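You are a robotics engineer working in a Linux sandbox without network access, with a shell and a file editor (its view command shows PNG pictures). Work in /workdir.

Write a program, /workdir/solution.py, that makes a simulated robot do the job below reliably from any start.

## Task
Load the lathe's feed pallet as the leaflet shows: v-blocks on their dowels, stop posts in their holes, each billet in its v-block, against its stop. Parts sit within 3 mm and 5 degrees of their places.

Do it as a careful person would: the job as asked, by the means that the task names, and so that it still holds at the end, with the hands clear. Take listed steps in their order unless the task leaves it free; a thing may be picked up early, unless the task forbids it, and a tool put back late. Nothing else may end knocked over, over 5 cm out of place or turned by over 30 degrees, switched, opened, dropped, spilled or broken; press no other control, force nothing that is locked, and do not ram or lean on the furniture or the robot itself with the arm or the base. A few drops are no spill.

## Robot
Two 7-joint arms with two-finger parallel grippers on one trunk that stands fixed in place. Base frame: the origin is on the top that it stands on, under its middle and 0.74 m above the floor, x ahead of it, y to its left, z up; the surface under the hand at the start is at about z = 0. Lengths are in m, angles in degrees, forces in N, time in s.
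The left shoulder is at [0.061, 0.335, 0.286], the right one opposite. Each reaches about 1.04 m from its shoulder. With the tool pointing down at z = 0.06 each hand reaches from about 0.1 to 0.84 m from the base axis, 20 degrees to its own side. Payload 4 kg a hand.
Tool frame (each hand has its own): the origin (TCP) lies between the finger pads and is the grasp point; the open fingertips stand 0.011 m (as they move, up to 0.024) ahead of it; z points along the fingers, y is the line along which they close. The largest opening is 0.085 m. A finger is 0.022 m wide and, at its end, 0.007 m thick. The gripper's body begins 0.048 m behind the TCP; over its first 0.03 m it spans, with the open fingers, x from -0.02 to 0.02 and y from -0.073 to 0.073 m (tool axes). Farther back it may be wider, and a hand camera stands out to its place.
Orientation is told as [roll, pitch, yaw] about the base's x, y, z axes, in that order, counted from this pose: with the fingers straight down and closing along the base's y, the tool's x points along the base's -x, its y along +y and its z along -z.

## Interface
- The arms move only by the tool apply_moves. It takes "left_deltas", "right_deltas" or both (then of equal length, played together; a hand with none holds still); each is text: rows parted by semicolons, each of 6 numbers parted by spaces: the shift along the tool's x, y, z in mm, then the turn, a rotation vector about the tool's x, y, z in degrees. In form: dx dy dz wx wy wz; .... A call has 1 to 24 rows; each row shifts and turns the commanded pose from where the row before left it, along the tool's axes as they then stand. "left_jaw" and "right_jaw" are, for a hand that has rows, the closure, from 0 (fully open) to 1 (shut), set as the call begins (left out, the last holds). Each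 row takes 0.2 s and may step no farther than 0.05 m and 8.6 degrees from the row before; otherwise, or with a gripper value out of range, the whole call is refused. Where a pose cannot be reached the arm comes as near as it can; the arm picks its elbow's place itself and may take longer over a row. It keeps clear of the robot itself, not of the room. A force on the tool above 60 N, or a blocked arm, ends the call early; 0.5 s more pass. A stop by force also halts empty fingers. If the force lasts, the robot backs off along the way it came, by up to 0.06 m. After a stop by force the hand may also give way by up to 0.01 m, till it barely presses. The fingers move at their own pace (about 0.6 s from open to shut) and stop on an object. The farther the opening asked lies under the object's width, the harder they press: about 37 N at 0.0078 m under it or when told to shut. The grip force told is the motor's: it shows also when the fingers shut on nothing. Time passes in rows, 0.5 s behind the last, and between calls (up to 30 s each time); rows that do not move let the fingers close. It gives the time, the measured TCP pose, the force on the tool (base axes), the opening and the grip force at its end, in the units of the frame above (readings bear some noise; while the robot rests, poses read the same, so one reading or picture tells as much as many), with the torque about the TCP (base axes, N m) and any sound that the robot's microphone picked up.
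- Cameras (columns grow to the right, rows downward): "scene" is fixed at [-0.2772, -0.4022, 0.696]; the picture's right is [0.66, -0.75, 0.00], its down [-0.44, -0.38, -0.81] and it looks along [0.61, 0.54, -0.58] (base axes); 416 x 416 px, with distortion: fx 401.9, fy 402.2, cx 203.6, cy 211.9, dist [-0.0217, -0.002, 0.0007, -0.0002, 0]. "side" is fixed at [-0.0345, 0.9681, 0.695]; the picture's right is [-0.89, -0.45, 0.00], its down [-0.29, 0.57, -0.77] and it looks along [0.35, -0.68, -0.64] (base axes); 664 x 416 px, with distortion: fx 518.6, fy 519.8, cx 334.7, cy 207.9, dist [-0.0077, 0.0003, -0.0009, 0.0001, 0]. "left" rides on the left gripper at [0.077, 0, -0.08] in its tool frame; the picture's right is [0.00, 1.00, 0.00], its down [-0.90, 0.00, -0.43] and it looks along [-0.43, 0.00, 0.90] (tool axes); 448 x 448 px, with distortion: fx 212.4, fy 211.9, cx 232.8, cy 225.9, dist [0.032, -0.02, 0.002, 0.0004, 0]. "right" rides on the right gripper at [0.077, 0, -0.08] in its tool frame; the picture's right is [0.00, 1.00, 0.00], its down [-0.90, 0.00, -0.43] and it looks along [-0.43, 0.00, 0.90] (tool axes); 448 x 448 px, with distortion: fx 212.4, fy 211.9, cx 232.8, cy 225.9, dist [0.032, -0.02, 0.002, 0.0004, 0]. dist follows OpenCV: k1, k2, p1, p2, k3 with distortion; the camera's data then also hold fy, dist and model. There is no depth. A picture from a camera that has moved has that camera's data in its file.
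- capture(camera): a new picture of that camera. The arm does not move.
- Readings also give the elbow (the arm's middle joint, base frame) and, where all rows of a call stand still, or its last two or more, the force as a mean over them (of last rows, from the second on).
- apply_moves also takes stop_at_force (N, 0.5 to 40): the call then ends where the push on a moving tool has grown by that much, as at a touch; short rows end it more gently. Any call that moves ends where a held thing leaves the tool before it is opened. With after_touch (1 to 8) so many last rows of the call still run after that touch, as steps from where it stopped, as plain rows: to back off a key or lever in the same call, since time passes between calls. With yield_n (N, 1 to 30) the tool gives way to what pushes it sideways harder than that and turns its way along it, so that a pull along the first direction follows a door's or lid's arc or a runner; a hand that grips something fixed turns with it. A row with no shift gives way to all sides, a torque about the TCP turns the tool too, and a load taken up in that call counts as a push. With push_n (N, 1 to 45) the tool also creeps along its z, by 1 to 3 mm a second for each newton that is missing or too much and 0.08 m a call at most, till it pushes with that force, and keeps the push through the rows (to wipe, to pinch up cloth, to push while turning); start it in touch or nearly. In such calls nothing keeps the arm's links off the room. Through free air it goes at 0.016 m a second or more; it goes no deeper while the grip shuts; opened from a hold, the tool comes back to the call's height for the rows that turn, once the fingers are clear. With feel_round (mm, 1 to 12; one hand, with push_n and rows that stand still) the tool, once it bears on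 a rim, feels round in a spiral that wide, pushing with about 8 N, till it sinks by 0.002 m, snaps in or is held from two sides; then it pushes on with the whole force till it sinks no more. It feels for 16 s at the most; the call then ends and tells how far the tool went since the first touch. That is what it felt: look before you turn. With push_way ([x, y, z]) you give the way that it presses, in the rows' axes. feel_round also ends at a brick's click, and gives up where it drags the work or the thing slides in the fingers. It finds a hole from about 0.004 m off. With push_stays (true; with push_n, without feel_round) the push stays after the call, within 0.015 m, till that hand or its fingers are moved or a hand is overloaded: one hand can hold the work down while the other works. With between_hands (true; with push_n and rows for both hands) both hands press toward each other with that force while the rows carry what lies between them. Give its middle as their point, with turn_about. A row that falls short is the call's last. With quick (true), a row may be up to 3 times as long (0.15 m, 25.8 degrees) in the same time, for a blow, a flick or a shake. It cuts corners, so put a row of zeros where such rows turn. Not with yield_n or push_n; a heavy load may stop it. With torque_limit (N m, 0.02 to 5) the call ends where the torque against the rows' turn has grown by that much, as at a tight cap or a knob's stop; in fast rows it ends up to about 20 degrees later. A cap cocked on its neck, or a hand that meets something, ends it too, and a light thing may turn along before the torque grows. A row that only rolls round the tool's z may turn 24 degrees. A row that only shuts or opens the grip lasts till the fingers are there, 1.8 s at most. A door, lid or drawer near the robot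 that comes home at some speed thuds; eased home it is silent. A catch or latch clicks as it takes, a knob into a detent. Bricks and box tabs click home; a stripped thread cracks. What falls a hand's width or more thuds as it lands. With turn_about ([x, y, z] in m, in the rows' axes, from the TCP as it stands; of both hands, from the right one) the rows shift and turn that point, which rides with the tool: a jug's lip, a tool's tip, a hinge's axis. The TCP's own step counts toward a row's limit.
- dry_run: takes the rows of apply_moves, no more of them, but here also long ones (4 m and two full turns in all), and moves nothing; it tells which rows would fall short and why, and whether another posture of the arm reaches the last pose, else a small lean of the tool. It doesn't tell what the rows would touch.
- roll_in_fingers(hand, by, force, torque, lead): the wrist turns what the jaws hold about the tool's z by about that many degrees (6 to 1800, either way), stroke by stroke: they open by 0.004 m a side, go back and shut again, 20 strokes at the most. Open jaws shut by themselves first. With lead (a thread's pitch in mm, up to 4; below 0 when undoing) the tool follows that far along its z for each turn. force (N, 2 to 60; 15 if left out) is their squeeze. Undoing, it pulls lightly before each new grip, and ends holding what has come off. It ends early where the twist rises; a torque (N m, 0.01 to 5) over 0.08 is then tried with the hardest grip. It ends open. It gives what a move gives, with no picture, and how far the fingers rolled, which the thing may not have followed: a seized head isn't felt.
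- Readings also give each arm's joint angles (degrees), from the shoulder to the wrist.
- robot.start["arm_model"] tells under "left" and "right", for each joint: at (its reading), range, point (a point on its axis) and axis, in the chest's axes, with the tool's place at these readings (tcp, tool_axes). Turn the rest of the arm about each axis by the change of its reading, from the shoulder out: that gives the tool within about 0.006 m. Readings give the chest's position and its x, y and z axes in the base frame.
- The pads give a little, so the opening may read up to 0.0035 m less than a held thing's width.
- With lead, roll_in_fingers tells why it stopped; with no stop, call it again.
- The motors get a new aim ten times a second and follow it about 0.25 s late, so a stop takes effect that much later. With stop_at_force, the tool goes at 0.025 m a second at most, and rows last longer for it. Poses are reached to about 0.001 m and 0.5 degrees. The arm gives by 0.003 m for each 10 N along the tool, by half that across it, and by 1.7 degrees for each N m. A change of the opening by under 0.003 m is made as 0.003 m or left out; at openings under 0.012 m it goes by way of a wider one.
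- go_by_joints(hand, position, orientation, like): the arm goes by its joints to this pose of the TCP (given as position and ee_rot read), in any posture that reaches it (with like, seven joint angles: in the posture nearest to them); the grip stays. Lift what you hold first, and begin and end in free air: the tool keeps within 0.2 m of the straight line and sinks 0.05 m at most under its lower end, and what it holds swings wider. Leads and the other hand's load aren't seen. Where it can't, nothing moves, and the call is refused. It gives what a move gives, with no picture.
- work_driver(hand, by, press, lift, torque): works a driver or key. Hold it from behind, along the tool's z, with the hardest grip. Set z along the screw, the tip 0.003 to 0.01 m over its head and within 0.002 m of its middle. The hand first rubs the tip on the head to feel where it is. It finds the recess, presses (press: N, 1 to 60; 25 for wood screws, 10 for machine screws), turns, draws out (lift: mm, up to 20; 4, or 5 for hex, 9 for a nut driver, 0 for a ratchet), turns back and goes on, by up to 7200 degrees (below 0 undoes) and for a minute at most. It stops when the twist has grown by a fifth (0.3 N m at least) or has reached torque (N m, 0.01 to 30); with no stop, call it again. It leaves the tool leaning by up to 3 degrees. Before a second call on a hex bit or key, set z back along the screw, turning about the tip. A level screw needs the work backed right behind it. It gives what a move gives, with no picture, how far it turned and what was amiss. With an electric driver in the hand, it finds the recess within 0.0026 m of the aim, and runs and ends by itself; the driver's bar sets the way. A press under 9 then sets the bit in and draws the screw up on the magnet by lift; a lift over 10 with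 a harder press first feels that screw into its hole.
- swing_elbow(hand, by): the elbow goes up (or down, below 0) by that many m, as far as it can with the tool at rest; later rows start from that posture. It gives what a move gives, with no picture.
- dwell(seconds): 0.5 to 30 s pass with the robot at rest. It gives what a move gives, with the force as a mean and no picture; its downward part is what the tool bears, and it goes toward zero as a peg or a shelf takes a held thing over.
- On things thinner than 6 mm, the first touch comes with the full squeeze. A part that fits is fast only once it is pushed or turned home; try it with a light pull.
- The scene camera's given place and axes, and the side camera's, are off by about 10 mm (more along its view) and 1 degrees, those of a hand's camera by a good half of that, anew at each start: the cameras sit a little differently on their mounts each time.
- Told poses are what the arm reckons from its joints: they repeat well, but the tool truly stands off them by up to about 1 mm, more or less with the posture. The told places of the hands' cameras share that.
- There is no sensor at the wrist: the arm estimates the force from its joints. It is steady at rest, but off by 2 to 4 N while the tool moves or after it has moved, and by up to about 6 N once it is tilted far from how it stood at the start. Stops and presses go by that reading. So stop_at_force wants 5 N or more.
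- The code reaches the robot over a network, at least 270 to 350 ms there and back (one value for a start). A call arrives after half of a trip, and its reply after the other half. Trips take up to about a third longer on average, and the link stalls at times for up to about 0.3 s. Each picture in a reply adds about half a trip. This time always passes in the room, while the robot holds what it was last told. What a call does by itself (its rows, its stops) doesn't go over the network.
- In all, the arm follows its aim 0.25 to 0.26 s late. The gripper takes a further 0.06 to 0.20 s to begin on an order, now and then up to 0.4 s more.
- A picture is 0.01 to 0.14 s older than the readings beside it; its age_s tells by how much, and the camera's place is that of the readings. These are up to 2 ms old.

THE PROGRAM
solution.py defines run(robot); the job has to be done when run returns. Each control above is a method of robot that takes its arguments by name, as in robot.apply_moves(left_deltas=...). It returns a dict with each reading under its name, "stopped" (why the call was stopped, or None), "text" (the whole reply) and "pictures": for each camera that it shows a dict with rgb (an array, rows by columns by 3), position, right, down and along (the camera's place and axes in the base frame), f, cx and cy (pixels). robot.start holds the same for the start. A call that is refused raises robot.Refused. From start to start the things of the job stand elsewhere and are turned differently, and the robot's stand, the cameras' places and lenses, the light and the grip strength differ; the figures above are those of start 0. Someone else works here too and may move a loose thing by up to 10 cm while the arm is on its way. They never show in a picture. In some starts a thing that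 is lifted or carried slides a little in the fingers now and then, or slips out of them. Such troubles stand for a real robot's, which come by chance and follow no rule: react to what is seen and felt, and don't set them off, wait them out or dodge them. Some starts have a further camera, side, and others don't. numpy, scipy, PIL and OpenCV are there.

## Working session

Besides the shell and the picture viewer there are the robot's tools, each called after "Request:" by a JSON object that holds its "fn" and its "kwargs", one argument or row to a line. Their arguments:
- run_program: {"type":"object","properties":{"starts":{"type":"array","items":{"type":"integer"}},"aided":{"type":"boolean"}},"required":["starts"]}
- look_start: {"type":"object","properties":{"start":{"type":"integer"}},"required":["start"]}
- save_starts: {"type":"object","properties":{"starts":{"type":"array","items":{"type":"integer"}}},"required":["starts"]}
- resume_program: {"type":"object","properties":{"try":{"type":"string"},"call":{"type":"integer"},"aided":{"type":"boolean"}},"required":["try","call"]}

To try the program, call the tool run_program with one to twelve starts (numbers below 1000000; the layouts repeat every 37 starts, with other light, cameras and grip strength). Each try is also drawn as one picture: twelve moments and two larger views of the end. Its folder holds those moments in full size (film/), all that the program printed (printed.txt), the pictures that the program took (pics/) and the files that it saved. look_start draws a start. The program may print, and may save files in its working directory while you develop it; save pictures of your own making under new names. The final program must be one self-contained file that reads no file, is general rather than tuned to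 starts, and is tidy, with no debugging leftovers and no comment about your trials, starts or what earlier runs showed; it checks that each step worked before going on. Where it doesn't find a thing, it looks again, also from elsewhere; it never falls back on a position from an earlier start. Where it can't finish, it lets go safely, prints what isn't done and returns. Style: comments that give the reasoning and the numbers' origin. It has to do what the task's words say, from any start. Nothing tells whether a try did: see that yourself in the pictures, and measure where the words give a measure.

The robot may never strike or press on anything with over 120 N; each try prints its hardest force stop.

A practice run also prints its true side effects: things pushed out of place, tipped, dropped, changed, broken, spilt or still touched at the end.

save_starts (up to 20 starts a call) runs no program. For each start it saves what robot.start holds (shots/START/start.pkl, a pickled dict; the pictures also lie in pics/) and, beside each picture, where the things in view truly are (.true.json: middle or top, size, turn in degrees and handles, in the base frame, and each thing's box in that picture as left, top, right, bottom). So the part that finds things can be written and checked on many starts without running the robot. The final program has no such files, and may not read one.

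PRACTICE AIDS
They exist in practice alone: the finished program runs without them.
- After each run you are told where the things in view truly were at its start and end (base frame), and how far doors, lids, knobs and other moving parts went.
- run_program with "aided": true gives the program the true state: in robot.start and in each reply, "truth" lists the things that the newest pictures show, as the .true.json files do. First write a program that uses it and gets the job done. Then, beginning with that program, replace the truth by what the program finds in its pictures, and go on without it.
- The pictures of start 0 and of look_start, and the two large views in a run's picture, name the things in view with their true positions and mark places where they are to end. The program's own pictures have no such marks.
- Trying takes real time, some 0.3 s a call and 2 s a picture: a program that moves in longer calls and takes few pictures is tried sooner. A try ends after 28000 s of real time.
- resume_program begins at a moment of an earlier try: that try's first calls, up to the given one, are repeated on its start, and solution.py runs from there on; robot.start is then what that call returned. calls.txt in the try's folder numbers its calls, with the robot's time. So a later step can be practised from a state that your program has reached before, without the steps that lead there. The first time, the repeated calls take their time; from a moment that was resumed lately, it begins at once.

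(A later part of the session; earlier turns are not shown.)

```bash
cd /workdir && cat dev/build.sh && cat dev/parts/a_head.py dev/parts/b_geom.py dev/parts/c_shapes.py
```

```text
#!/bin/bash
# build.sh [final|dev]
cd /workdir; cat dev/parts/*.py > solution.py
[ "$1" != final ] && cat dev/stub.py >> solution.py
tar czf dev/bak/$(date +%d%H%M%S).tgz dev/parts
python3 -c "import ast;ast.parse(open('solution.py').read())" && wc -l solution.py
"""Load the lathe's feed pallet: five v-blocks, five stop posts, five billets.

Everything is found with the two hand cameras, by fitting the edges of solid
models to the pictures.  Each part is then fetched with a grip chosen for reach
and clearance, measured again in the fingers above its place, set down against
a force limit and inspected.  Lengths are in m, angles in degrees, forces in N.
"""
import itertools
from collections import namedtuple
from contextlib import suppress
from functools import cached_property, lru_cache

import cv2
import numpy as np
from scipy.ndimage import maximum_filter
from scipy.spatial import ConvexHull
from scipy.spatial.distance import cdist
from scipy.spatial.transform import Rotation

# ------------------------------------------------------------------ geometry

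X, Y, Z = np.eye(3)
inv = np.linalg.inv
norm = np.linalg.norm


def unit(v):
    return np.asarray(v, float) / np.maximum(norm(v, axis=-1, keepdims=True), 1e-12)


def wrap(angle):
    return (angle + 180) % 360 - 180


def heading(v):
    return np.degrees(np.arctan2(v[1], v[0]))


def angle_about(a, b, axis):
    return np.degrees(np.arctan2(np.cross(a, b) @ axis, a @ b))


def shift(*offset):
    T = np.eye(4)
    T[:3, 3] = np.ravel(offset)
    return T


def turn(vector):
    """Pose that turns by a rotation vector in degrees."""
    T = np.eye(4)
    T[:3, :3] = cv2.Rodrigues(np.radians(np.asarray(vector, float)))[0]
    return T


def twist(T):
    """Shift and rotation vector of a pose, as six numbers."""
    return np.r_[T[:3, 3], Rotation.from_matrix(T[:3, :3]).as_rotvec(degrees=True)]


def untwist(six):
    T = turn(six[3:])
    T[:3, 3] = six[:3]
    return T


def carry(T, points):
    return points @ T[:3, :3].T + T[:3, 3]


def apart(A, B):
    """Distance and angle between two poses."""
    six = twist(inv(A) @ B)
    return norm(six[:3]), norm(six[3:])


def box(xs, ys, zs):
    return np.array(list(itertools.product(xs, ys, zs)), float)


def circle(radius, z, x=0.0, y=0.0, count=24):
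    a = np.linspace(0, 2 * np.pi, count, endpoint=False)
    return np.c_[x + radius * np.cos(a), y + radius * np.sin(a), np.full(count, z)]


def drum(radius, low, high, x=0.0, y=0.0):
    return np.vstack([circle(radius, z, x, y, 16) for z in (low, high)])


class Shape:
    """A rigid thing: convex solids for hiding and clearance, edges for fitting."""

    def __init__(self, *solids):
        self.solids = solids
        self.planes = [np.unique(ConvexHull(s).equations.round(6), axis=0) for s in solids]
        self.corners = np.vstack(solids)
        self.low, self.high = self.corners.min(0), self.corners.max(0)
        self.middle = (self.low + self.high) / 2
        self.radius = norm(self.corners - self.middle, axis=1).max()
        self.edges = np.empty((0, 9))   # point, direction, way to the brighter side (or 0)
        self.barrel = None              # radius, bottom and top of a round side along z

    def add_line(self, *corners, step=0.003, bright=0):
        """Straight edges, without their rounded ends; bright is 1 where the side of their middle is brighter."""
        for a, b in zip(np.array(corners[:-1]), np.array(corners[1:])):
            count = max(1, round(norm(b - a) / step) - 1)
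            inward = bright * unit(np.mean(corners, axis=0) - (a + b) / 2)
            for k in np.arange(1, count + 1) / (count + 1):
                self.edges = np.vstack([self.edges, np.r_[a + k * (b - a), unit(b - a), inward]])

    def add_circle(self, radius, z, x=0.0, y=0.0, bright=0, count=16):
        """A level round edge; bright is 1 where its outside is brighter, -1 its inside."""
        out = circle(1, 0, count=count)
        rows = np.c_[circle(radius, z, x, y, count), np.cross(Z, out), bright * out]
        self.edges = np.vstack([self.edges, rows])

    def outline(self, eye):
        """The edges, with the two lines along which a round side turns away from eye."""
        if self.barrel is None:
            return self.edges
        radius, low, high = self.barrel
        spread = np.degrees(np.arccos(radius / max(norm(eye[:2]), 1.01 * radius)))
        heights = np.linspace(low, high, int((high - low) / 0.003) + 2)[1:-1]
        rows = np.zeros((2, len(heights), 9))
        for row, a in zip(rows, np.radians(heading(eye) + np.array([-spread, spread]))):
            row[:, :2], row[:, 2], row[:, 5] = (radius * np.cos(a), radius * np.sin(a)), heights, 1
        return np.vstack([self.edges, *rows])

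    def distance(self, points):
        """How far points lie outside (never overestimated); below 0 inside."""
        return np.min([(points @ p[:, :3].T + p[:, 3]).max(1) for p in self.planes], axis=0)

    def hides(self, eye, points, grow):
        """Which points the shape, grown by a margin, hides from eye."""
        hidden = np.zeros(len(points), bool)
        for p in self.planes:
            outside = p[:, :3] @ eye + p[:, 3] - grow
            rate = (points - eye) @ p[:, :3].T + 1e-12
            crossing = -outside / rate
            enter = np.where(rate < 0, crossing, 0).max(1)
            leave = np.where(rate > 0, crossing, 1).min(1)
            hidden |= enter < np.minimum(leave, 1)
        return hidden

    @cached_property
    def skins(self):
        """Points on each solid's surface, about a fifth of its size apart."""
        weights = np.array([w for w in itertools.product(range(6), repeat=3) if sum(w) == 5]) / 5
        skins = []
        for solid in self.solids:
            points = np.vstack([solid, *weights @ solid[ConvexHull(solid).simplices]])
            cell = np.clip(np.ptp(solid, axis=0) / 4, 0.002, 0.012)
            skins.append(points[np.unique(np.round(points / cell), axis=0, return_index=True)[1]])
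        return skins

    @cached_property
    def skin(self):
        points = np.vstack(self.skins)
        return points[self.distance(points) > -1e-4]

    @cached_property
    def probes(self):
        """Some fifty points spread evenly over the surface."""
        return self.skin[np.unique(np.round(self.skin / self.radius * 4), axis=0, return_index=True)[1]]


def clearance(points, obstacles, enough=0.05):
    """The least distance from points to obstacles, given as (shape, pose); at most enough."""
    middle = (points.min(0) + points.max(0)) / 2
    radius = norm(points.max(0) - middle)
    for shape, T in obstacles:
        if norm(carry(T, shape.middle) - middle) < radius + shape.radius + enough:
            local = (points - T[:3, 3]) @ T[:3, :3]
            local = local[((local > shape.low - abs(enough)) & (local < shape.high + abs(enough))).all(1)]
            if len(local):
                enough = min(enough, shape.distance(local).min())
    return enough


# ---------------------------------------------------------------- the things
# Sizes were measured on close pictures of the parts and by touching the bench.

PLATE_TOP = 0.019
DOWEL_TOP = 0.030
PITCH = 0.076                    # between the pallet's stations, along its x
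BLOCK_Y = -0.0025                # a v-block's middle on the pallet; its dowels are LUG either side
LUG = 0.028
NEAR_HOLE, FAR_HOLE = 0.0455, 0.0655
GROOVE = 0.014                   # height of the foot of the 90 degree groove in a v-block
POST_RADIUS, POST_LENGTH, SPIGOT = 0.008, 0.065, 0.012
RACK_TOP, RACK_HOLES = 0.017, 0.044 * np.arange(-2, 3)
SQUARE = [(-1, -1), (1, -1), (1, 1), (-1, 1), (-1, -1)]

# The leaflet's plan, stations 1 to 5: v-block and its height; billet, its length and diameter.
PLAN = [("blue", 0.033, "aluminium", 0.120, 0.045),
        ("green", 0.026, "copper", 0.080, 0.028),
        ("red", 0.031, "nylon", 0.120, 0.040),
        ("yellow", 0.028, "steel", 0.080, 0.032),
        ("white", 0.025, "brass", 0.120, 0.025)]


def pallet_shape():
    """Origin on the bench under the middle; x from station 1 to 5, y toward the holes."""
    length, width = 0.1958, 0.0827
    stations = PITCH * np.arange(-2, 3)
    dowels = list(itertools.product(stations, (BLOCK_Y - LUG, BLOCK_Y + LUG)))
    shape = Shape(box((-length, length), (-width, width), (0, PLATE_TOP)),
                  *(drum(0.0033, PLATE_TOP, DOWEL_TOP, x, y) for x, y in dowels))
    for z in (0.0017, PLATE_TOP - 0.0003):
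        shape.add_line(*((x * length, y * width, z) for x, y in SQUARE), step=0.012)
    for x, y in itertools.product(stations, (NEAR_HOLE, FAR_HOLE)):     # the white rings
        shape.add_circle(0.0082, PLATE_TOP, x, y, bright=-1)
        shape.add_circle(0.0058, PLATE_TOP, x, y, bright=1)
    return shape


def block_shape(height):
    """Origin under the middle; the groove and the two lugs lie along y."""
    side, end, lug_side, lug_end, lug_top = 0.024, 0.020, 0.015, 0.037, 0.006
    mouth = height - GROOVE
    halves = [np.array([(s * x, y, z) for y in (-end, end) for x, z in
                        ((0, 0), (side, 0), (side, height), (mouth, height), (0, GROOVE))]) for s in (-1, 1)]
    shape = Shape(*halves, box((-lug_side, lug_side), (-lug_end, lug_end), (0, lug_top)))
    for s, t in itertools.product((-1, 1), repeat=2):
        def line(*corners):
            shape.add_line(*((s * x, t * y, z) for x, y, z in corners))
        line((0, end, GROOVE), (mouth, end, height), (side, end, height), (side, end, 0), (lug_side, end, 0))
        for x, z in ((side, 0), (side, height), (mouth, height)):
            line((x, 0, z), (x, end, z))
        for z in (0, lug_top):
            line((lug_side, end, z), (lug_side, lug_end - 0.002, z))
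            line((lug_side - 0.002, lug_end, z), (0, lug_end, z))
    for y in (-LUG, LUG):
        shape.add_circle(0.0045, lug_top, 0, y, bright=1)
    return shape


def billet_shape(length, diameter):
    """Origin in the middle, axis along z."""
    shape = Shape(drum(diameter / 2, -length / 2, length / 2))
    shape.barrel = (diameter / 2, -length / 2, length / 2)
    for z in (-length / 2, length / 2):
        shape.add_circle(diameter / 2 - 0.0005, z, count=32)
    return shape


def post_shape():
    """Origin at the shoulder that the post stands on, axis along z, spigot below, top chamfered."""
    top = POST_LENGTH - SPIGOT
    face, rim = (0.0069, top), (POST_RADIUS - 0.0001, top - 0.0014)
    shape = Shape(np.vstack([drum(POST_RADIUS, 0, rim[1]), circle(*face, count=16)]), drum(0.005, -SPIGOT, 0))
    shape.barrel = (POST_RADIUS, 0, rim[1])
    for radius, z in (face, rim, (POST_RADIUS - 0.0002, 0.0006), (0.0047, 0.0006 - SPIGOT)):
        shape.add_circle(radius, z, count=32)
    return shape


def rack_shape(*solids):
    """The posts' wooden rack, along y, with any further solids."""
    length, width = 0.107, 0.015
    shape = Shape(box((-width, width), (-length, length), (0, RACK_TOP)), *solids)
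    for z in (0, RACK_TOP):
        shape.add_line(*((x * width, y * length, z) for x, y in SQUARE), step=0.006)
    return shape


def full_rack_shape():
    """The rack with its five posts, which tell it from other wooden things."""
    top = RACK_TOP + POST_LENGTH - SPIGOT
    shape = rack_shape(*(drum(POST_RADIUS - 0.001, RACK_TOP, top, 0, y) for y in RACK_HOLES))
    for y in RACK_HOLES:
        shape.add_circle(POST_RADIUS - 0.0005, top, 0, y)
    shape.middle[2] = 0.012     # the height at which its colour is looked for
    return shape


def leaflet_shape():
    """An A3 sheet on a stand, leaning back along x by 30 degrees; origin at the middle of its lower edge."""
    sheet = [((x + 1) / 2 * 0.149, y * 0.212, 0.004 + (x + 1) / 2 * 0.258) for x, y in SQUARE]
    shape = Shape(np.vstack([sheet, box((0, 0.19), (-0.212, 0.212), (0,))]))
    shape.add_line(*sheet, step=0.012, bright=1)
    return shape


def fingertip(gap):
    """How far the fingertips stand ahead of the TCP: they swing on 57 mm links."""
    return np.sqrt(0.05715 ** 2 - (gap / 2 - 0.0049) ** 2) - 0.0326


@lru_cache(maxsize=None)
def hand_shape(gap_mm):
    """The gripper, its camera and the wrist, in the tool frame."""
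    pad, tip = gap_mm / 2000, fingertip(gap_mm / 1000)
    finger = [(pad, tip), (pad + 0.007, tip), (pad + 0.012, tip - 0.009),
              (pad + 0.015, tip - 0.038), (pad, tip - 0.038)]
    knuckle = [(pad + 0.002, tip - 0.038), (pad + 0.015, tip - 0.038), (pad + 0.031, tip - 0.047),
               (pad + 0.031, tip - 0.056), (pad + 0.002, tip - 0.056)]
    links = [(pad + 0.001, tip - 0.052), (pad + 0.031, tip - 0.052), (0.068, -0.070),
             (0.068, -0.093), (0.006, -0.080)]
    solids = [np.array([(x, s * y, z) for x in (-half, half) for y, z in profile])
              for s in (-1, 1) for profile, half in ((finger, 0.011), (knuckle, 0.014), (links, 0.020))]
    palm = np.vstack([box((-0.02, 0.02), (-0.02, 0.02), (-0.062,)), drum(0.039, -0.145, -0.085)])
    return Shape(*solids, palm,
                 box((-0.060, -0.035), (-0.022, 0.022), (-0.118, -0.075)),     # box opposite the camera
                 box((0.030, 0.078), (-0.047, 0.047), (-0.175, -0.135)),       # the wrist's own sensor head
                 drum(0.040, -0.340, -0.145),
                 box((0.035, 0.102), (-0.022, 0.022), (-0.112, -0.072)))       # camera on its bracket


@lru_cache(maxsize=None)
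def finger_shape(gap_mm):
    """The part of the hand that its own camera sees."""
    return Shape(*hand_shape(gap_mm).solids[:6])
```

```bash
cd /workdir && cat dev/parts/d_view.py dev/parts/f_parts.py dev/parts/f_search.py
```

```text
# -------------------------------------------------------------------- seeing

# The hand camera in the tool frame as the robot tells it; calibrate() finds the true offset.
CAMERA = shift(0.0772, 0, -0.080) @ turn(-25.52 * Y) @ turn(90 * Z)


class Camera:
    """What is learnt about a hand camera; its views share it, so that it holds for older ones too."""

    def __init__(self):
        self.mount = CAMERA             # its pose in the tool frame
        self.bench = np.zeros(3)        # the bench top's tones in its pictures


class View:
    """A hand camera's picture, with where the hand stood."""

    def __init__(self, picture, gap, camera):
        told = shift(picture["position"])
        axes = np.array([picture[k] for k in ("right", "down", "along")], float).T
        told[:3, :3] = Rotation.from_matrix(axes).as_matrix()
        self.hand = told @ inv(CAMERA)
        self.camera = camera
        self.fingers = finger_shape(round(gap * 1000))
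        self.focal = np.array([picture["f"], picture.get("fy", picture["f"])])
        self.centre = np.array([picture["cx"], picture["cy"]])
        self.dist = np.array(picture.get("dist", np.zeros(5)), float)
        self.rgb = cv2.GaussianBlur(np.asarray(picture["rgb"], np.float32), (0, 0), 0.5)
        # The gripper's body fills the picture from 36 degrees under its middle on.
        self.size = np.array([self.rgb.shape[1], min(self.rgb.shape[0], int(picture["cy"] + 0.73 * picture["f"]))])

    @property
    def eye(self):
        return self.hand @ self.camera.mount

    def pixels(self, points):
        """Where points of the camera's frame show."""
        x, y = (points[:, :2] / np.maximum(points[:, 2:], 1e-3)).T
        k1, k2, p1, p2, k3 = self.dist
        r = np.minimum(x * x + y * y, 2.5)          # the lens model holds only within the picture
        gain = 1 + r * (k1 + r * (k2 + r * k3))
        return self.centre + self.focal * np.c_[x * gain + 2 * p1 * x * y + p2 * (r + 2 * x * x),
                                                y * gain + 2 * p2 * x * y + p1 * (r + 2 * y * y)]

    def project(self, points):
        return self.pixels(carry(inv(self.eye), points))

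    def sees(self, points, others=()):
        """Which points of the base frame are in the picture and not behind fingers or others."""
        uv = self.project(points)
        seen = ((uv > 3) & (uv < self.size - 4)).all(1)
        eye = self.eye[:3, 3]
        for shape, T in [(self.fingers, self.hand), *others]:
            # only sight lines that pass through the thing's bounding sphere need the exact test
            toward, rays = carry(T, shape.middle) - eye, points - eye
            along = np.clip(rays @ toward / (rays * rays).sum(1), 0, 1)
            near = seen & (norm(rays * along[:, None] - toward, axis=1) < shape.radius + 0.002)
            if near.any():
                back = inv(T)
                seen[near] = ~shape.hides(carry(back, eye), carry(back, points[near]), 0.0012)
        return seen

    def open_pixels(self, others):
        """1 in the picture, but 0 on the fingers and on others."""
        mask = np.ones(self.size[::-1], np.uint8)
        for shape, T in [(self.fingers, self.hand), *others]:
            for skin in shape.skins:
                points = carry(inv(self.eye) @ T, skin)
                points = points[points[:, 2] > 0.1 * norm(points, axis=1)]      # those before the lens
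                if len(points):
                    cv2.fillConvexPoly(mask, cv2.convexHull(self.pixels(points).astype(np.int32)), 0)
        return cv2.erode(mask, np.ones((5, 5)), borderValue=0).astype(np.float32)


def sample(image, uv):
    """Image values at positions given as an array of rows by columns by 2."""
    return cv2.remap(image, np.asarray(uv, np.float32), None, cv2.INTER_LINEAR, None, cv2.BORDER_REPLICATE)


STEP = 0.5          # pixels between the samples across an edge
FEW = 15            # fewer visible edge points than this do not fix a pose


def edge_profiles(view, shape, placed, steps, others, reach):
    """Contrast across each visible model edge, and how each parameter would move that edge.

    placed is the shape's pose in the camera's frame; steps are the same after a
    small change of each parameter in turn.
    """
    eye = inv(placed)[:3, 3]
    edges = shape.outline(eye)
    edges = edges[~shape.hides(eye, edges[:, :3], -0.0005)]
    edges = edges[view.sees(carry(view.eye @ placed, edges[:, :3]), others)]
    if not len(edges):
        return np.empty((0, int(2 * reach / STEP) + 1)), np.empty((0, len(steps)))
    points = edges[:, :3]
    uv = view.pixels(carry(placed, points))
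    along = unit(view.pixels(carry(placed, points + 1e-4 * edges[:, 3:6])) - uv)
    across = along[:, ::-1] * [1, -1]
    sign = np.sign(((view.pixels(carry(placed, points + 1e-4 * edges[:, 6:])) - uv) * across).sum(1))
    offsets = np.arange(-reach - 3.5, reach + 3.5 + STEP / 2, STEP)
    line = uv[:, None] + offsets[:, None] * across[:, None]
    colours = sum(sample(view.rgb, line + k * along[:, None]) for k in (-1, 0, 1)) / 3
    # The rise over 2 pixels, less a share of the rise over 7, so that soft shadows and highlights drop out.
    rise = colours[:, 9:-5] - colours[:, 5:-9] - 0.22 * (colours[:, 14:] - colours[:, :-14])
    # Contrast is judged against the local brightness, so that dim and bright pictures read alike.
    contrast = norm(rise, axis=2) / (norm(colours, axis=2).mean(1, keepdims=True) + 60)
    contrast[sign[:, None] * rise.sum(2) < 0] = 0
    moves = np.array([((view.pixels(carry(T, points)) - uv) * across).sum(1) for T in steps]).T
    return contrast, moves


def strength(contrast):
    """0 for picture grain, near 1 for any real edge, so that no single edge outvotes the rest."""
    return contrast ** 2 / (contrast ** 2 + 0.035 ** 2)


def peaks(contrast):
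    """Strength of the edges in each profile: 0 except where the contrast is greatest."""
    return np.where(contrast >= maximum_filter(contrast, (1, 3)), strength(contrast), 0)


def best_guesses(contrast, moves, x, spread):
    """The three best different steps from x: many random ones, each pulled onto its nearest edges."""
    votes, rows = peaks(contrast).astype(np.float32), np.arange(len(contrast))
    offsets = STEP * (np.arange(votes.shape[1], dtype=np.float32) - votes.shape[1] // 2)
    tries = spread * np.random.default_rng(0).normal(size=(1500, len(x)))
    tries[0] = 0
    products = (moves[:, :, None] * moves[:, None]).reshape(len(moves), -1)
    for width, keep in ((max(2, offsets[-1] / 8), 150), (1.5, 60), (1.0, 30)):
        pulls = votes[:, None] * np.exp(-0.5 * ((offsets[:, None] - offsets) / width) ** 2)
        worth, nearest = pulls.max(2), offsets[pulls.argmax(2)]
        worth[:, [0, -1]] = 0
        for _ in range(3):
            index = np.clip(np.rint((tries @ moves.T - offsets[0]) / STEP), 0, len(offsets) - 1).astype(int)
            order = np.argsort(0.002 * ((x + tries) ** 2).sum(1) - worth[rows, index].mean(1))[:keep]
            weight, aim = worth[rows, index[order]] ** 2 / width ** 2, nearest[rows, index[order]]
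            normal = (weight @ products).reshape(-1, len(x), len(x)) + np.eye(len(x))
            tries = np.linalg.solve(normal, ((weight * aim) @ moves - x)[..., None])[..., 0]
        shifts = tries @ moves.T
        twin = np.triu(cdist(shifts, shifts) < 0.7 * np.sqrt(len(moves)), 1).any(0)
        tries = tries[~twin]
    return tries[:3]


def fit_edges(views, shape, place, count, others=(), search=True):
    """Fit parameters so that the shape's edges fall on edges of the pictures.

    place(parameters, view) is the shape's pose in that camera's frame.  The
    parameters are scaled so that 1 is their expected size.  Returns them and their
    support: the share of the visible edge points that found an edge, about 0.3 by chance.
    """
    def measure(x, reach):
        parts = [edge_profiles(v, shape, place(x, v), [place(x + 0.01 * e, v) for e in np.eye(count)],
                               others, reach) for v in views]
        return np.vstack([p[0] for p in parts]), np.vstack([p[1] for p in parts]) / 0.01

    def guesses(x, spread):
        moves = measure(x, 1)[1]
        if len(moves) < FEW:
            return []
        contrast, moves = measure(x, int(np.clip(2.5 * spread * np.median(norm(moves, axis=1)), 4, 30)))
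        return list(x + best_guesses(contrast, moves, x, spread))

    def polish(x):
        for width in (1.2, 0.7, 0.5):
            contrast, moves = measure(x, 3)
            if len(moves) < FEW:
                return x, 0.0
            before, here, after = contrast[:, :-2], contrast[:, 1:-1], contrast[:, 2:]
            offset = STEP * (np.arange(here.shape[1]) + 1
                             + (after - before) / np.maximum(2 * (2 * here - before - after), 1e-6)) - 3
            weight = peaks(contrast)[:, 1:-1]
            pick = (np.arange(len(here)), (weight / (1 + (offset / (2 * width)) ** 2)).argmax(1))
            offset, weight = np.clip(offset[pick], -4, 4), weight[pick]
            step = np.zeros(count)
            for _ in range(4):
                w = weight / (1 + ((offset - moves @ step) / width) ** 2) ** 2
                step = np.linalg.solve(moves.T @ (w[:, None] * moves) + np.eye(count), moves.T @ (w * offset) - x)
            x = x + step
        return x, np.mean(weight * np.exp(-((offset - moves @ step) / 1.3) ** 2))

    # The profiles hold only near where they were taken, so the search is repeated from its best result.
    fits = [polish(np.zeros(count))]
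    for spread in (1.2, 0.5) if search else ():
        start = fits[0][0] if spread < 1 else np.zeros(count)
        fits += [polish(x) for x in guesses(start, spread)[:3 if spread > 1 else 1]]
        fits.sort(key=lambda fit: 0.002 * fit[0] @ fit[0] - fit[1])
    return fits[0]


def fit_pose(views, shape, start, doubt, others=(), search=True, axes=None):
    """Refine a pose.  doubt is its uncertainty along and about axes (the base's if left out)."""
    free = np.flatnonzero(doubt)
    scale = np.diag(doubt)[free]
    frame = np.eye(4) if axes is None else axes.copy()
    frame[:3, 3] = carry(start, shape.middle)
    rest = inv(frame) @ start

    def moved(x):
        return frame @ untwist(x @ scale) @ rest

    back = {view: inv(view.eye) for view in views}
    x, support = fit_edges(views, shape, lambda x, v: back[v] @ moved(x), len(free), others, search)
    return moved(x), support


def fit_mount(views, shape, pose):
    """Where a camera sits on its hand, from its pictures of one level thing: (mount, pose, support).

    The told place is off by some 5 mm and 0.5 degrees, and by up to 20 mm along the view.
    """
    scale = np.array([0.005, 0.005, 0.006, 0.6, 0.6, 0.6, 0.004, 0.004, 0.0005, 1])
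    best = (CAMERA, pose, 0)
    for along in (0, 0.012, -0.012, 0.022, -0.022):
        def moved(x, start=CAMERA @ shift(along * Z)):
            return start @ untwist((x * scale)[:6]), pose @ untwist(np.r_[(x * scale)[6:9], 0, 0, x[9]])

        x, support = fit_edges(views, shape, lambda x, v: inv(v.hand @ moved(x)[0]) @ moved(x)[1], len(scale))
        if support > best[2]:
            best = (*moved(x), support)
        if support > 0.72:
            break
    return best


# ------------------------------------------------------- the parts and places

class Thing:
    """Something that is looked for: its shape, its colour and where it is."""

    def __init__(self, name, colour, shape, rests):
        self.name, self.colour, self.shape = name, colour, shape
        self.rests = rests      # how it may lie on the bench, the usual way first; see search()
        self.pose = None        # in the base frame; None while it is not known


class Part(Thing):
    """A thing that goes onto the pallet."""

    step = 0            # of the leaflet
    depth = 0.010       # how far past the centre of a hold the fingertips go
    lead = 0.0          # how far over its seat it first meets the pallet
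    doubt = ()          # how far off a found pose may be, along and about the base's axes
    holds = ()          # (centre, closing direction, width, cost)
    spins = ()          # turns that leave it looking the same
    faint = 0.5         # the least support with which it shows where it is expected

    def __init__(self, name, colour, shape, rests, station, y, z):
        super().__init__(name, colour, shape, rests)
        self.station = station
        self.place = shift(PITCH * (station - 2), y, PLATE_TOP + z)     # on the pallet
        self.held = self.done = self.fallen = False
        self.last_seen = None       # a point near which to look when the pose is lost
        self.last_rest = None       # the pose that it was taken from, or lost from
        self.tries = 0
        self.failures = []          # (side, tool pose) of grips that did not work

    def lying(self, vector):
        """Turned by a rotation vector and set on the bench."""
        return shift(0, 0, -carry(turn(vector), self.shape.corners)[:, 2].min()) @ turn(vector)

    def normal(self, pose):
        """The same pose, told in the way that the holds expect."""
        return pose

    def offset(self, seat):
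        """How far it is from a seat: distance and angle."""
        angle = min(apart(self.pose, seat @ spin)[1] for spin in self.spins)
        return norm(carry(self.pose, self.shape.middle) - carry(seat, self.shape.middle)), angle


class Block(Part):
    step, lead, doubt = 1, DOWEL_TOP - PLATE_TOP, (0.004, 0.004, 0.001, 0, 0, 12)
    spins = (np.eye(4), turn(180 * Z))
    # By its sides; by the ends of its body, in the middle or at one cheek; by its lugs.
    holds = ((GROOVE * Z, X, 0.048, 0), (0.018 * Z, Y, 0.040, 2), ((0.016, 0, 0.023), Y, 0.040, 5),
             ((-0.016, 0, 0.023), Y, 0.040, 5), (0.005 * Z, Y, 0.074, 8))

    def __init__(self, station, colour, height):
        super().__init__(f"{colour} v-block", colour, block_shape(height), [], station, BLOCK_Y, 0)
        half, whole = range(0, 180, 60), range(0, 360, 60)
        self.rests = [(np.eye(4), half), (self.lying(90 * Y), whole),
                      (self.lying(180 * Y), half), (self.lying(126 * X), whole)]


class Round(Part):
    """A part that is round about its z."""

    def normal(self, pose):
        return pose @ turn(heading(-pose[2, :2]) * Z) if abs(pose[2, 2]) < 0.8 else pose     # x points down

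    def offset(self, seat):
        cosine = max(self.pose[:3, 2] @ (seat @ spin)[:3, 2] for spin in self.spins)
        return super().offset(seat)[0], np.degrees(np.arccos(np.clip(cosine, -1, 1)))


class Post(Round):
    step, lead, doubt = 2, SPIGOT, (0.003, 0.003, 0.001, 1, 1, 0)
    faint = 0.38        # it mirrors the rack and the bench
    spins = [turn(a * Z) for a in range(0, 360, 30)]
    holds = [(height * Z, turn(a * Z)[:3, 0], 2 * POST_RADIUS, cost)
             for a in range(0, 180, 30) for height, cost in ((0.039, 0), (0.028, 1))]

    def __init__(self, station, hole):
        super().__init__(f"stop post {station + 1}", "steel", post_shape(), [], station, hole, 0)
        self.rests = [(self.lying(90 * Y), (0, 180))]


class Billet(Round):
    lead, doubt = 0.008, (0.004, 0.004, 0.004, 6, 6, 4)
    faint = 0.43        # aluminium mirrors a grey bench
    spins = [turn(flip * X) @ turn(roll * Z) for flip in (0, 180) for roll in (0, 18, -18)]

    def __init__(self, station, metal, length, diameter, hole, block_height):
        axis = GROOVE + diameter / np.sqrt(2)       # its height in the 90 degree groove
        super().__init__(f"{metal} billet", metal, billet_shape(length, diameter), [],
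                         station, hole - POST_RADIUS - length / 2, axis)
        self.place = self.place @ turn(90 * Z) @ turn(90 * Y)
        self.length, self.diameter = length, diameter
        self.step = 3 if hole == FAR_HOLE else 4
        self.depth = min(self.depth, axis - block_height - 0.001)       # the fingertips must clear the block
        self.rests = [(shift(0.005 * Z) @ self.lying(90 * Y), (0,))]    # on the bench, or 10 mm up on its rack
        # Metal billets weigh 0.5 kg and tip in the pads unless held near the middle; nylon weighs a third of that.
        offsets = (0, 0.012, -0.012) + ((0.03, -0.03, 0.048, -0.048) if metal == "nylon" else ())
        self.holds = [(along * Z, turn(roll * Z)[:3, 1], diameter, np.sqrt(abs(along) / 0.002) + abs(roll) / 10)
                      for along in offsets for roll in (0, 18, -18)]


def make_parts():
    parts = []
    for station, (colour, height, metal, length, diameter) in enumerate(PLAN):
        hole = FAR_HOLE if length > 0.1 else NEAR_HOLE
        parts += [Block(station, colour, height), Post(station, hole),
                  Billet(station, metal, length, diameter, hole, height)]
    return sorted(parts, key=lambda part: part.step)


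RACK, LEAFLET = rack_shape(), leaflet_shape()

# The robot's own columns and the foot of its camera pole, as the hand cameras show them.
ROBOT = [(Shape(drum(0.05, 0, 0.34)), shift(0.06, y, 0)) for y in (-0.33, 0.33)]
ROBOT.append((Shape(drum(0.055, 0, 0.16)), np.eye(4)))

# The post rack is screwed to the bench, so the bench is told from it, with x toward the wall.
BENCH_TOP = (shift(-0.12, 0, 0), 0.40, 0.59)
WALL = Shape(box((0.32, 0.5), (-2, 2), (0, 1.5)))
BILLET_RACK = Shape(box((-0.24, 0.07), (-0.34, -0.28), (0, 0.008)))


# ------------------------------------------------------------------- finding

# Ranges of log(red/green), log(green/blue) and log(brightness), each counted from the bench
# top's own, which takes out the light and the camera's colour cast.  Bare metal mirrors the
# grey bench, so it is told by its stripes instead: by how it differs from its surroundings.
COLOURS = {
    "pallet": ((-0.12, 0.08), (-0.25, 0.02), (-1.3, -0.2)),
    "wood": ((0.12, 0.45), (0.15, 0.6), (-0.6, 0.7)),
    "blue": ((-1.2, -0.22), (-1.2, -0.28), (-2, 2)),
    "green": ((-1.5, -0.35), (0.2, 1.0), (-2, 2)),
    "red": ((0.6, 2.0), (-0.2, 0.3), (-2, 2)),
    "yellow": ((-0.05, 0.45), (0.6, 3.0), (-2, 2)),
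    "white": ((-0.08, 0.08), (-0.08, 0.1), (0.2, 2)),
    "brass": ((-0.02, 0.4), (0.35, 2.0), (-2, 2)),
    "copper": ((0.28, 0.8), (0.15, 0.7), (-2, 2)),
    "nylon": ((-0.06, 0.1), (-0.04, 0.16), (0.25, 2)),
    "aluminium": ((-0.09, 0.09), (-0.12, 0.08), (-1, 2)),
    "steel": ((-0.12, 0.09), (-0.2, 0.06), (-1.2, 1)),
}
BARE_METAL = ("aluminium", "steel")
CELL = 0.004


class Map:
    """Pictures laid onto a level plane, so that things show in their true size and from all sides at once.

    An area is a level frame and the half lengths of a rectangle about its origin.
    Each cell tells, from 0 to 1, how far the views agree that it has the thing's colour.
    """

    def __init__(self, thing, views, area, height, others):
        self.shape = thing.shape
        self.frame = area[0] @ shift(-area[1], -area[2], 0)
        xs, ys = np.meshgrid(*(np.arange(0, 2 * half, CELL) for half in area[1:]))
        points = carry(self.frame, np.c_[xs.ravel(), ys.ravel(), np.full(xs.size, height)])
        low, high = np.array(COLOURS[thing.colour]).T
        total, cover = np.zeros(xs.shape), 0.02
        for view in views:
            local = carry(inv(view.eye), points)
            uv = view.pixels(local).reshape(*xs.shape, 2)
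            # near and steep sight counts most
            weight = (view.eye[2, 3] - height) ** 2 / norm(local, axis=1) ** 3 * (local[:, 2] > 0.02)
            weight = weight.reshape(xs.shape) * sample(view.open_pixels(others), uv)
            rgb = sample(view.rgb, uv)
            tone = tones(rgb) - view.camera.bench
            tone[rgb.min(2) > 235] = (0, 0, 0.5)        # where the picture burns out, it is white
            fits = np.clip(0.5 + np.minimum(tone - low, high - tone) / (0.05, 0.05, 0.15), 0, 1).prod(2)
            if thing.colour in BARE_METAL:
                level = np.where(weight > 0, np.clip(128 + 80 * tone[..., 2], 0, 255), 128).astype(np.uint8)
                above = (level.astype(float) - cv2.medianBlur(level, 25)) / 80
                # a shadow is only dark; metal has a highlight within its width
                fits *= np.clip(abs(above) / 0.15 - 0.3, 0, 1) * np.clip(maximum_filter(fits * above, 7) / 0.2, 0, 1)
            total, cover = total + weight * fits, cover + weight
        self.cells = (total / cover).astype(np.float32)

    def stencil(self, pose):
        """Weights that average over the footprint, less the average over a band round it."""
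        half = int(self.shape.radius / CELL) + 8
        inside = np.zeros((2 * half + 1, 2 * half + 1), np.uint8)
        for solid in self.shape.solids:
            corners = (solid - self.shape.middle) @ pose[:2, :3].T / CELL + half
            cv2.fillConvexPoly(inside, cv2.convexHull(np.rint(corners).astype(np.int32)), 1)
        band = cv2.dilate(inside, np.ones((9, 9))) - cv2.dilate(inside, np.ones((3, 3)))
        return inside / inside.sum() - band / band.sum()

    def match(self, pose):
        """Near 1 where the thing, so placed, covers a patch of its colour; 0 on an even ground."""
        pose = inv(self.frame) @ pose
        stencil = self.stencil(pose)
        centre = tuple(carry(pose, self.shape.middle)[:2] / CELL)
        return float((cv2.getRectSubPix(self.cells, stencil.shape, centre) * stencil).sum())

    def spots(self, rest, count):
        """The poses that match best, for a thing that lies as in rest, turned any way."""
        turns = [turn(yaw * Z) @ rest for yaw in np.arange(0, 360, 4 if self.shape.radius > 0.1 else 10)]
        stencils = [self.stencil(pose) for pose in turns[:len(turns) // 2]]
        matches = np.array([cv2.filter2D(self.cells, -1, s, borderType=cv2.BORDER_CONSTANT) for s in stencils])
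        best = matches.max(0)
        tops = np.argwhere((best == maximum_filter(best, 9)) & (best > max(0.12, 0.6 * best.max())))
        spots = []
        for row, column in sorted(tops, key=lambda top: -best[tuple(top)])[:count]:
            pose = turns[matches[:, row, column].argmax()]
            middle = carry(pose, self.shape.middle)
            spots.append(self.frame @ shift(column * CELL - middle[0], row * CELL - middle[1], 0) @ pose)
        return spots


def tones(rgb):
    red, green, blue = np.moveaxis(np.log(rgb + 4), -1, 0)
    return np.stack([red - green, green - blue, (red + green + blue) / 3], axis=-1)


def bench_tones(views):
    """The tones of the bench top: it fills most of the ground before the robot."""
    points = box(np.arange(0.05, 0.6, 0.02), np.arange(-0.25, 0.5, 0.02), (0,))
    seen = np.vstack([tones(sample(v.rgb, v.project(points[v.sees(points)])[None]))[0] for v in views])
    return np.median(seen[(cdist(seen[::10], seen) < 0.1).sum(1).argsort()[-20:] * 10], axis=0)


def best_views(views, shape, pose, others, count, least=0.2):
    """The views that show most of a thing, and largest."""
    points = carry(pose, shape.probes)
    worth = [v.sees(points, others).mean() ** 3 / norm(v.eye[:3, 3] - pose[:3, 3]) for v in views]
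    return [views[k] for k in np.argsort(worth)[::-1][:count] if worth[k] > least]


def search(thing, views, area, others, rests, doubt, sights=3, possible=lambda pose: True):
    """Where a thing most likely is, by its colour and its edges together; None if nowhere.

    rests are the ways it may lie, each with the turns that its footprint cannot tell apart.
    The score is the edges' support times the colour's match; it has to beat chance edges on a good match.
    """
    best = (0.22, None)
    for rest, yaws in rests:
        ground = Map(thing, views, area, carry(rest, thing.shape.middle)[2], others)
        for spot in ground.spots(rest, 3):
            near = best_views(views, thing.shape, spot, others, sights)
            pivot = shift(carry(spot, thing.shape.middle))
            for yaw in yaws if near else ():
                pose, support = fit_pose(near, thing.shape, pivot @ turn(yaw * Z) @ inv(pivot) @ spot, doubt, others)
                if possible(pose):
                    best = max(best, (support * ground.match(pose), pose), key=lambda found: found[0])
    return best
```

```bash
cd /workdir && cat dev/parts/h_scene.py
```

```text
# ----------------------------------------------------------------- the scene

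SURE = 0.5      # a support well over the 0.3 that stray edges give by chance
ANY_WAY = (0.004, 0.004, 0.005, 8, 8, 10)       # the doubt about a part that has fallen


def fitting_doubt(part, views):
    """A single view cannot tell the height: a shiny part's highlights look like its edges from farther off."""
    doubt = ANY_WAY if part.fallen else part.doubt
    return doubt if len(views) > 1 else np.minimum(doubt, (1, 1, 0.001, 3, 3, 90))


class Scene:
    """Where everything is, as far as the pictures have shown it."""

    def __init__(self):
        self.pallet = Thing("pallet", "pallet", pallet_shape(), [(np.eye(4), (0, 180))])
        self.rack = Thing("post rack", "wood", full_rack_shape(), [(np.eye(4), (0,))])
        self.parts = make_parts()
        self.bench = None                               # its top, as an area
        self.fixtures = list(ROBOT)
        self.backdrop = []                              # fixtures that hide no part

    def sights(self, *without):
        """What may hide a thing, or be mistaken for it."""
        return self.fixtures + [(thing.shape, thing.pose) for thing in (self.pallet, *self.parts)
                                if thing.pose is not None and thing not in without]

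    def obstacles(self, *without):
        return self.backdrop + self.sights(*without)

    def beside_wall(self, side):
        return clearance(SHOULDER[side][None], [(WALL, self.rack.pose)], 1) < UPPER_ARM

    def parking(self, side):
        """Where an idle hand waits: out on its own side, as far as the wall allows."""
        for bearing in (60, 30, 0, -15):
            T = from_polar(side, (0.34, MIRROR[side] * bearing, 0.40, 0, 0, 180))
            if clearance(np.vstack([hand_points(T, OPEN), link_points(side, T)]), self.backdrop, 0.1) > 0.075:
                break
        return T

    def barriers(self, side, *without):
        """All that an arm has to keep clear of."""
        return self.obstacles(*without) + arm_body(OTHER[side], self.parking(OTHER[side]))

    def seat(self, part):
        return self.pallet.pose @ part.place

    def set_pallet(self, pose):
        for part in self.parts:
            if part.done:
                part.pose = pose @ inv(self.pallet.pose) @ part.pose
        self.pallet.pose = pose

    def find_fixtures(self, views):
        """Pallet and rack, roughly: until the cameras are calibrated, each is fitted to one view."""
        area = (shift(0.35, 0, 0), 0.65, 0.75)          # all that is within reach
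        for thing in (self.pallet, self.rack):
            if thing.pose is None:
                doubt = (0.006, 0.006, 0.008, 0.5, 0.5, 2)
                pose = search(thing, views, area, self.sights(), thing.rests, doubt, 1)[1]
                if pose is None:
                    return False
                thing.pose = shift(*pose[:2, 3], 0) @ turn(heading(pose[:3, 0]) * Z)
            area = (thing.pose, 0.5, 0.5)               # farther off stand the racks of other benches
        if carry(inv(self.rack.pose), self.pallet.pose[:3, 3])[0] > 0:      # the pallet lies before the rack
            self.rack.pose = self.rack.pose @ turn(180 * Z)
        self.furnish([self.rack.pose @ shift(0.065, y, 0) for y in (-0.11, 0.12)])
        return True

    def furnish(self, leaflets):
        frame = self.rack.pose
        self.bench = (frame @ BENCH_TOP[0], *BENCH_TOP[1:])
        self.fixtures = ROBOT + [(RACK, frame)] + [(LEAFLET, pose) for pose in leaflets]
        self.backdrop = [(WALL, frame), (BILLET_RACK, frame)]

    def refine_fixtures(self, views):
        """The rack with its posts, and the leaflet, which stands some 0.09 behind it."""
        near = best_views(views, self.rack.shape, self.rack.pose, (), 4)
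        frame = self.rack.pose = fit_pose(near, self.rack.shape, self.rack.pose, (0.006, 0.006, 0, 0, 0, 2))[0]
        for post, y in zip([part for part in self.parts if isinstance(part, Post)], RACK_HOLES):
            post.pose = frame @ shift(0, y, RACK_TOP)
        near = best_views(views, LEAFLET, frame @ shift(0.09, 0.05, 0), (), 6, 0)
        pose, support = max((fit_pose(near, LEAFLET, frame @ shift(0.09, y, 0), (0.015, 0.02, 0, 0, 0, 2), axes=frame)
                             for y in np.arange(-0.15, 0.16, 0.05)), key=lambda fit: fit[1])
        self.furnish([pose] if support > SURE else [T for shape, T in self.fixtures if shape is LEAFLET])

    def missing(self):
        """The parts whose place is not known, those with the most telling colours first."""
        return sorted((part for part in self.parts if part.pose is None and not part.held),
                      key=lambda part: list(COLOURS).index(part.colour))

    def possible(self, part, pose, slack=0.007):
        """Whether a part so placed keeps out of the bench and the pallet, within the error of far views."""
        middle = carry(pose, part.shape.middle)
        room = min(middle[2], clearance(middle[None], [(self.pallet.shape, self.pallet.pose)]))
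        return room > min(part.shape.high - part.shape.low) / 2 - slack

    def lodged(self, part, pose):
        """Whether a fallen part could lie so: on something, and not in it."""
        points = carry(pose, part.shape.skin)
        return -0.005 < min(points[:, 2].min(), clearance(points, self.obstacles(part))) < 0.008

    def find_upright(self, post, views):
        """A post may drop back into a hole, and upright it is too slim to be found by its colour."""
        for start in (post.last_rest, self.seat(post)):
            near = best_views(views, post.shape, start, self.sights(post), 3, 0.6)
            if len(near) > 1:       # in a single view, a hole's ring can pass for the post's head
                pose, support = fit_pose(near, post.shape, start, post.doubt, self.sights(post), search=False)
                if support > SURE:
                    post.pose, post.fallen = pose, abs(pose[2, 2]) < 0.9
                    return True
        return False

    def find(self, part, views, area):
        """Search an area for a part.  One that has fallen may lie any way up, and on other things."""
        if isinstance(part, Post) and self.find_upright(part, views):
            return True
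        rests, others, possible = part.rests[:1], self.sights(part), self.possible
        if part.fallen:
            rests = [(raised(rest, level * PLATE_TOP), yaws) for level in range(3) for rest, yaws in part.rests]
            others, possible = self.sights(part, self.pallet), self.lodged
        pose = search(part, views, area, others, rests, fitting_doubt(part, views),
                      possible=lambda pose: possible(part, pose))[1]
        if pose is None:
            return False
        part.pose = part.normal(raised(pose, max(0, -carry(pose, part.shape.corners)[:, 2].min())))
        if part.fallen and len(views) > 1:
            self.measure(part, best_views(views, part.shape, pose, others, 3, 0))
        return True

    def measure(self, part, views):
        """Measure a loose part.  If in doubt, also try it higher, lower, leaning and turned end for end."""
        best = self.refit(part, views, fitting_doubt(part, views))
        for _ in range(2 if part.fallen or best < 0.6 else 0):
            pivot, start = shift(carry(part.pose, part.shape.middle)), part.pose
            level = [axis for axis in start[:3, :3].T if abs(axis[2]) < 0.6]
            changes = [shift(0.012 * Z), shift(-0.012 * Z), turn(180 * Z), turn(180 * level[0])]
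            for change in changes + [turn(tilt * axis) for axis in level for tilt in (-22, 22)]:
                pose, support = fit_pose(views, part.shape, pivot @ change @ inv(pivot) @ start, ANY_WAY,
                                         self.sights(part))
                if support > best + 0.03 and self.lodged(part, pose):
                    part.pose, best = part.normal(pose), support
            if part.pose is start:
                break

    def refit(self, part, views, doubt):
        """Measure a part again where it is thought to be.  Returns the support."""
        pose, support = fit_pose(views, part.shape, part.pose, doubt, self.sights(part))
        if not self.possible(part, pose, 0.003):
            return 0
        if support > part.faint:
            part.pose = part.normal(pose)
        return support

    def lose(self, part):
        part.last_seen, part.last_rest = carry(part.pose, part.shape.middle), part.pose
        part.pose, part.done = None, False

    def tell_apart(self, billet, diameter):
        """In bright light aluminium and nylon look alike; the diameter that the fingers felt tells which it is."""
        for other in self.parts:
            if (isinstance(other, Billet) and not other.done and other.length == billet.length
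                    and abs(other.diameter - diameter) < 0.001):
                billet.pose, other.pose = other.pose, billet.pose
                return True
        return False

    def showing(self, part, view):
        """The support that a view gives to a part within 15 mm of where it is thought to be."""
        fits = [fit_pose([view], part.shape, part.pose, doubt, self.sights(part))
                for doubt in (fitting_doubt(part, [view]), ANY_WAY)]
        return max(support * (part.offset(pose)[0] < 0.015) for pose, support in fits)

    def check(self, part, view):
        """Whether a loose part is still there.  If not, it is searched for: it may have been moved by 0.1.

        A billet that was moved along its axis still fits its old place fairly well, so the places are compared.
        """
        start, support = part.pose, self.showing(part, view)
        if support > (0.8 if isinstance(part, Billet) else part.faint):
            return True
        self.lose(part)
        found = self.find(part, [view], (shift(*part.last_seen[:2], 0), 0.15, 0.15))
        moved = found and part.offset(start)[0] > 0.008 and self.showing(part, view) > support + 0.03
        if moved or support <= part.faint:
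            return False
        part.pose = start
        return True

    def check_round(self, point, view, but):
        """Follow the blocks and billets that lie near a point and in full view, in case one was moved."""
        for part in self.parts:
            if part is but or part.pose is None or part.done or isinstance(part, Post):
                continue
            points = carry(part.pose, part.shape.probes)
            if norm(points.mean(0) - point) < 0.16 and view.sees(points, self.sights(part)).mean() > 0.85:
                if not self.check(part, view) and part.pose is None:
                    part.pose = part.last_rest      # it stays an obstacle till it is seen elsewhere

    def check_pallet(self, view, held=()):
        """Measure the pallet again, and search for it if it has been moved.  Returns whether it was seen."""
        pallet = self.pallet
        pose, support = fit_pose([view], pallet.shape, pallet.pose, (0.003, 0.003, 0.001, 0, 0, 0.7),
                                 [*self.sights(pallet), *held])
        if support < SURE:
            pose = search(pallet, [view], (pallet.pose, 0.34, 0.24), [*self.fixtures, *held], pallet.rests,
                          (0.008, 0.008, 0.001, 0, 0, 2))[1]
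        if pose is not None:
            self.set_pallet(pose)
        return pose is not None

    def stop_gap(self, billet, views, guess):
        """How far a billet in its groove is from its stop, and the support.  The groove fixes all else."""
        seat = self.seat(billet)
        pose, support = fit_pose(views, billet.shape, seat @ shift(-guess * Z), (0.0004, 0.0004, 0.003, 0.3, 0.3, 0),
                                 self.sights(billet, self.pallet), axes=seat)
        return -(inv(seat) @ pose)[2, 3], support

    def seated(self, part, views):
        """Whether a part is seen in its place.

        A block or post that is not on its dowels or in its hole stands over 10 mm
        too high.  A billet may lie anywhere along its groove; 3 mm are allowed.
        """
        if self.refit(part, views, (0.002, 0.002, 0.002, 2, 2, 2)) < 0.45:
            return False
        distance, angle = part.offset(self.seat(part))
        near = distance < 0.006 and angle < 6
        return near and (not isinstance(part, Billet) or abs(self.stop_gap(part, views, 0)[0]) < 0.0018)

    def grid(self, step, margin):
        frame, *halves = self.bench
        xs, ys = (np.linspace(margin - half, half - margin, round(2 * (half - margin) / step) + 1) for half in halves)
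        return carry(frame, box(xs, ys, (0,)))

    def spare_seats(self, part):
        """(cost, pose) on free patches of the bench, where a part can be set down and taken anew."""
        obstacles, points, spots = self.obstacles(part), self.grid(0.03, 0.10), {}
        tight = 60 * (0.12 - np.array([clearance(point[None] + 0.004 * Z, obstacles, 0.12) for point in points]))
        awkward = np.array([abs(norm((points - shoulder)[:, :2], axis=1) - 0.48) for shoulder in SHOULDER.values()])
        for costs in tight + 8 * awkward + 3 * awkward[::-1]:       # the two best patches for each arm
            for _ in range(2):
                best = costs.argmin()
                spots[best] = costs[best]
                costs[norm(points - points[best], axis=1) < 0.1] = np.inf
        seats = []
        rests = [turn(twist(part.place)[3:])] + [rest for rest, _ in part.rests]
        for rest in {tuple(rest[2, :3].round(2)): rest for rest in rests}.values():
            upright = rest[2, :3] @ part.place[2, :3]       # 1 as on the pallet, 0 on its side
            rest = raised(rest, -carry(rest, part.shape.corners)[:, 2].min())
            seats += [(cost + 8 * (1 - upright), shift(points[k]) @ turn(yaw * Z) @ rest)
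                      for k, cost in spots.items() for yaw in range(0, 360, 45) if upright > -0.1]
        return seats
```

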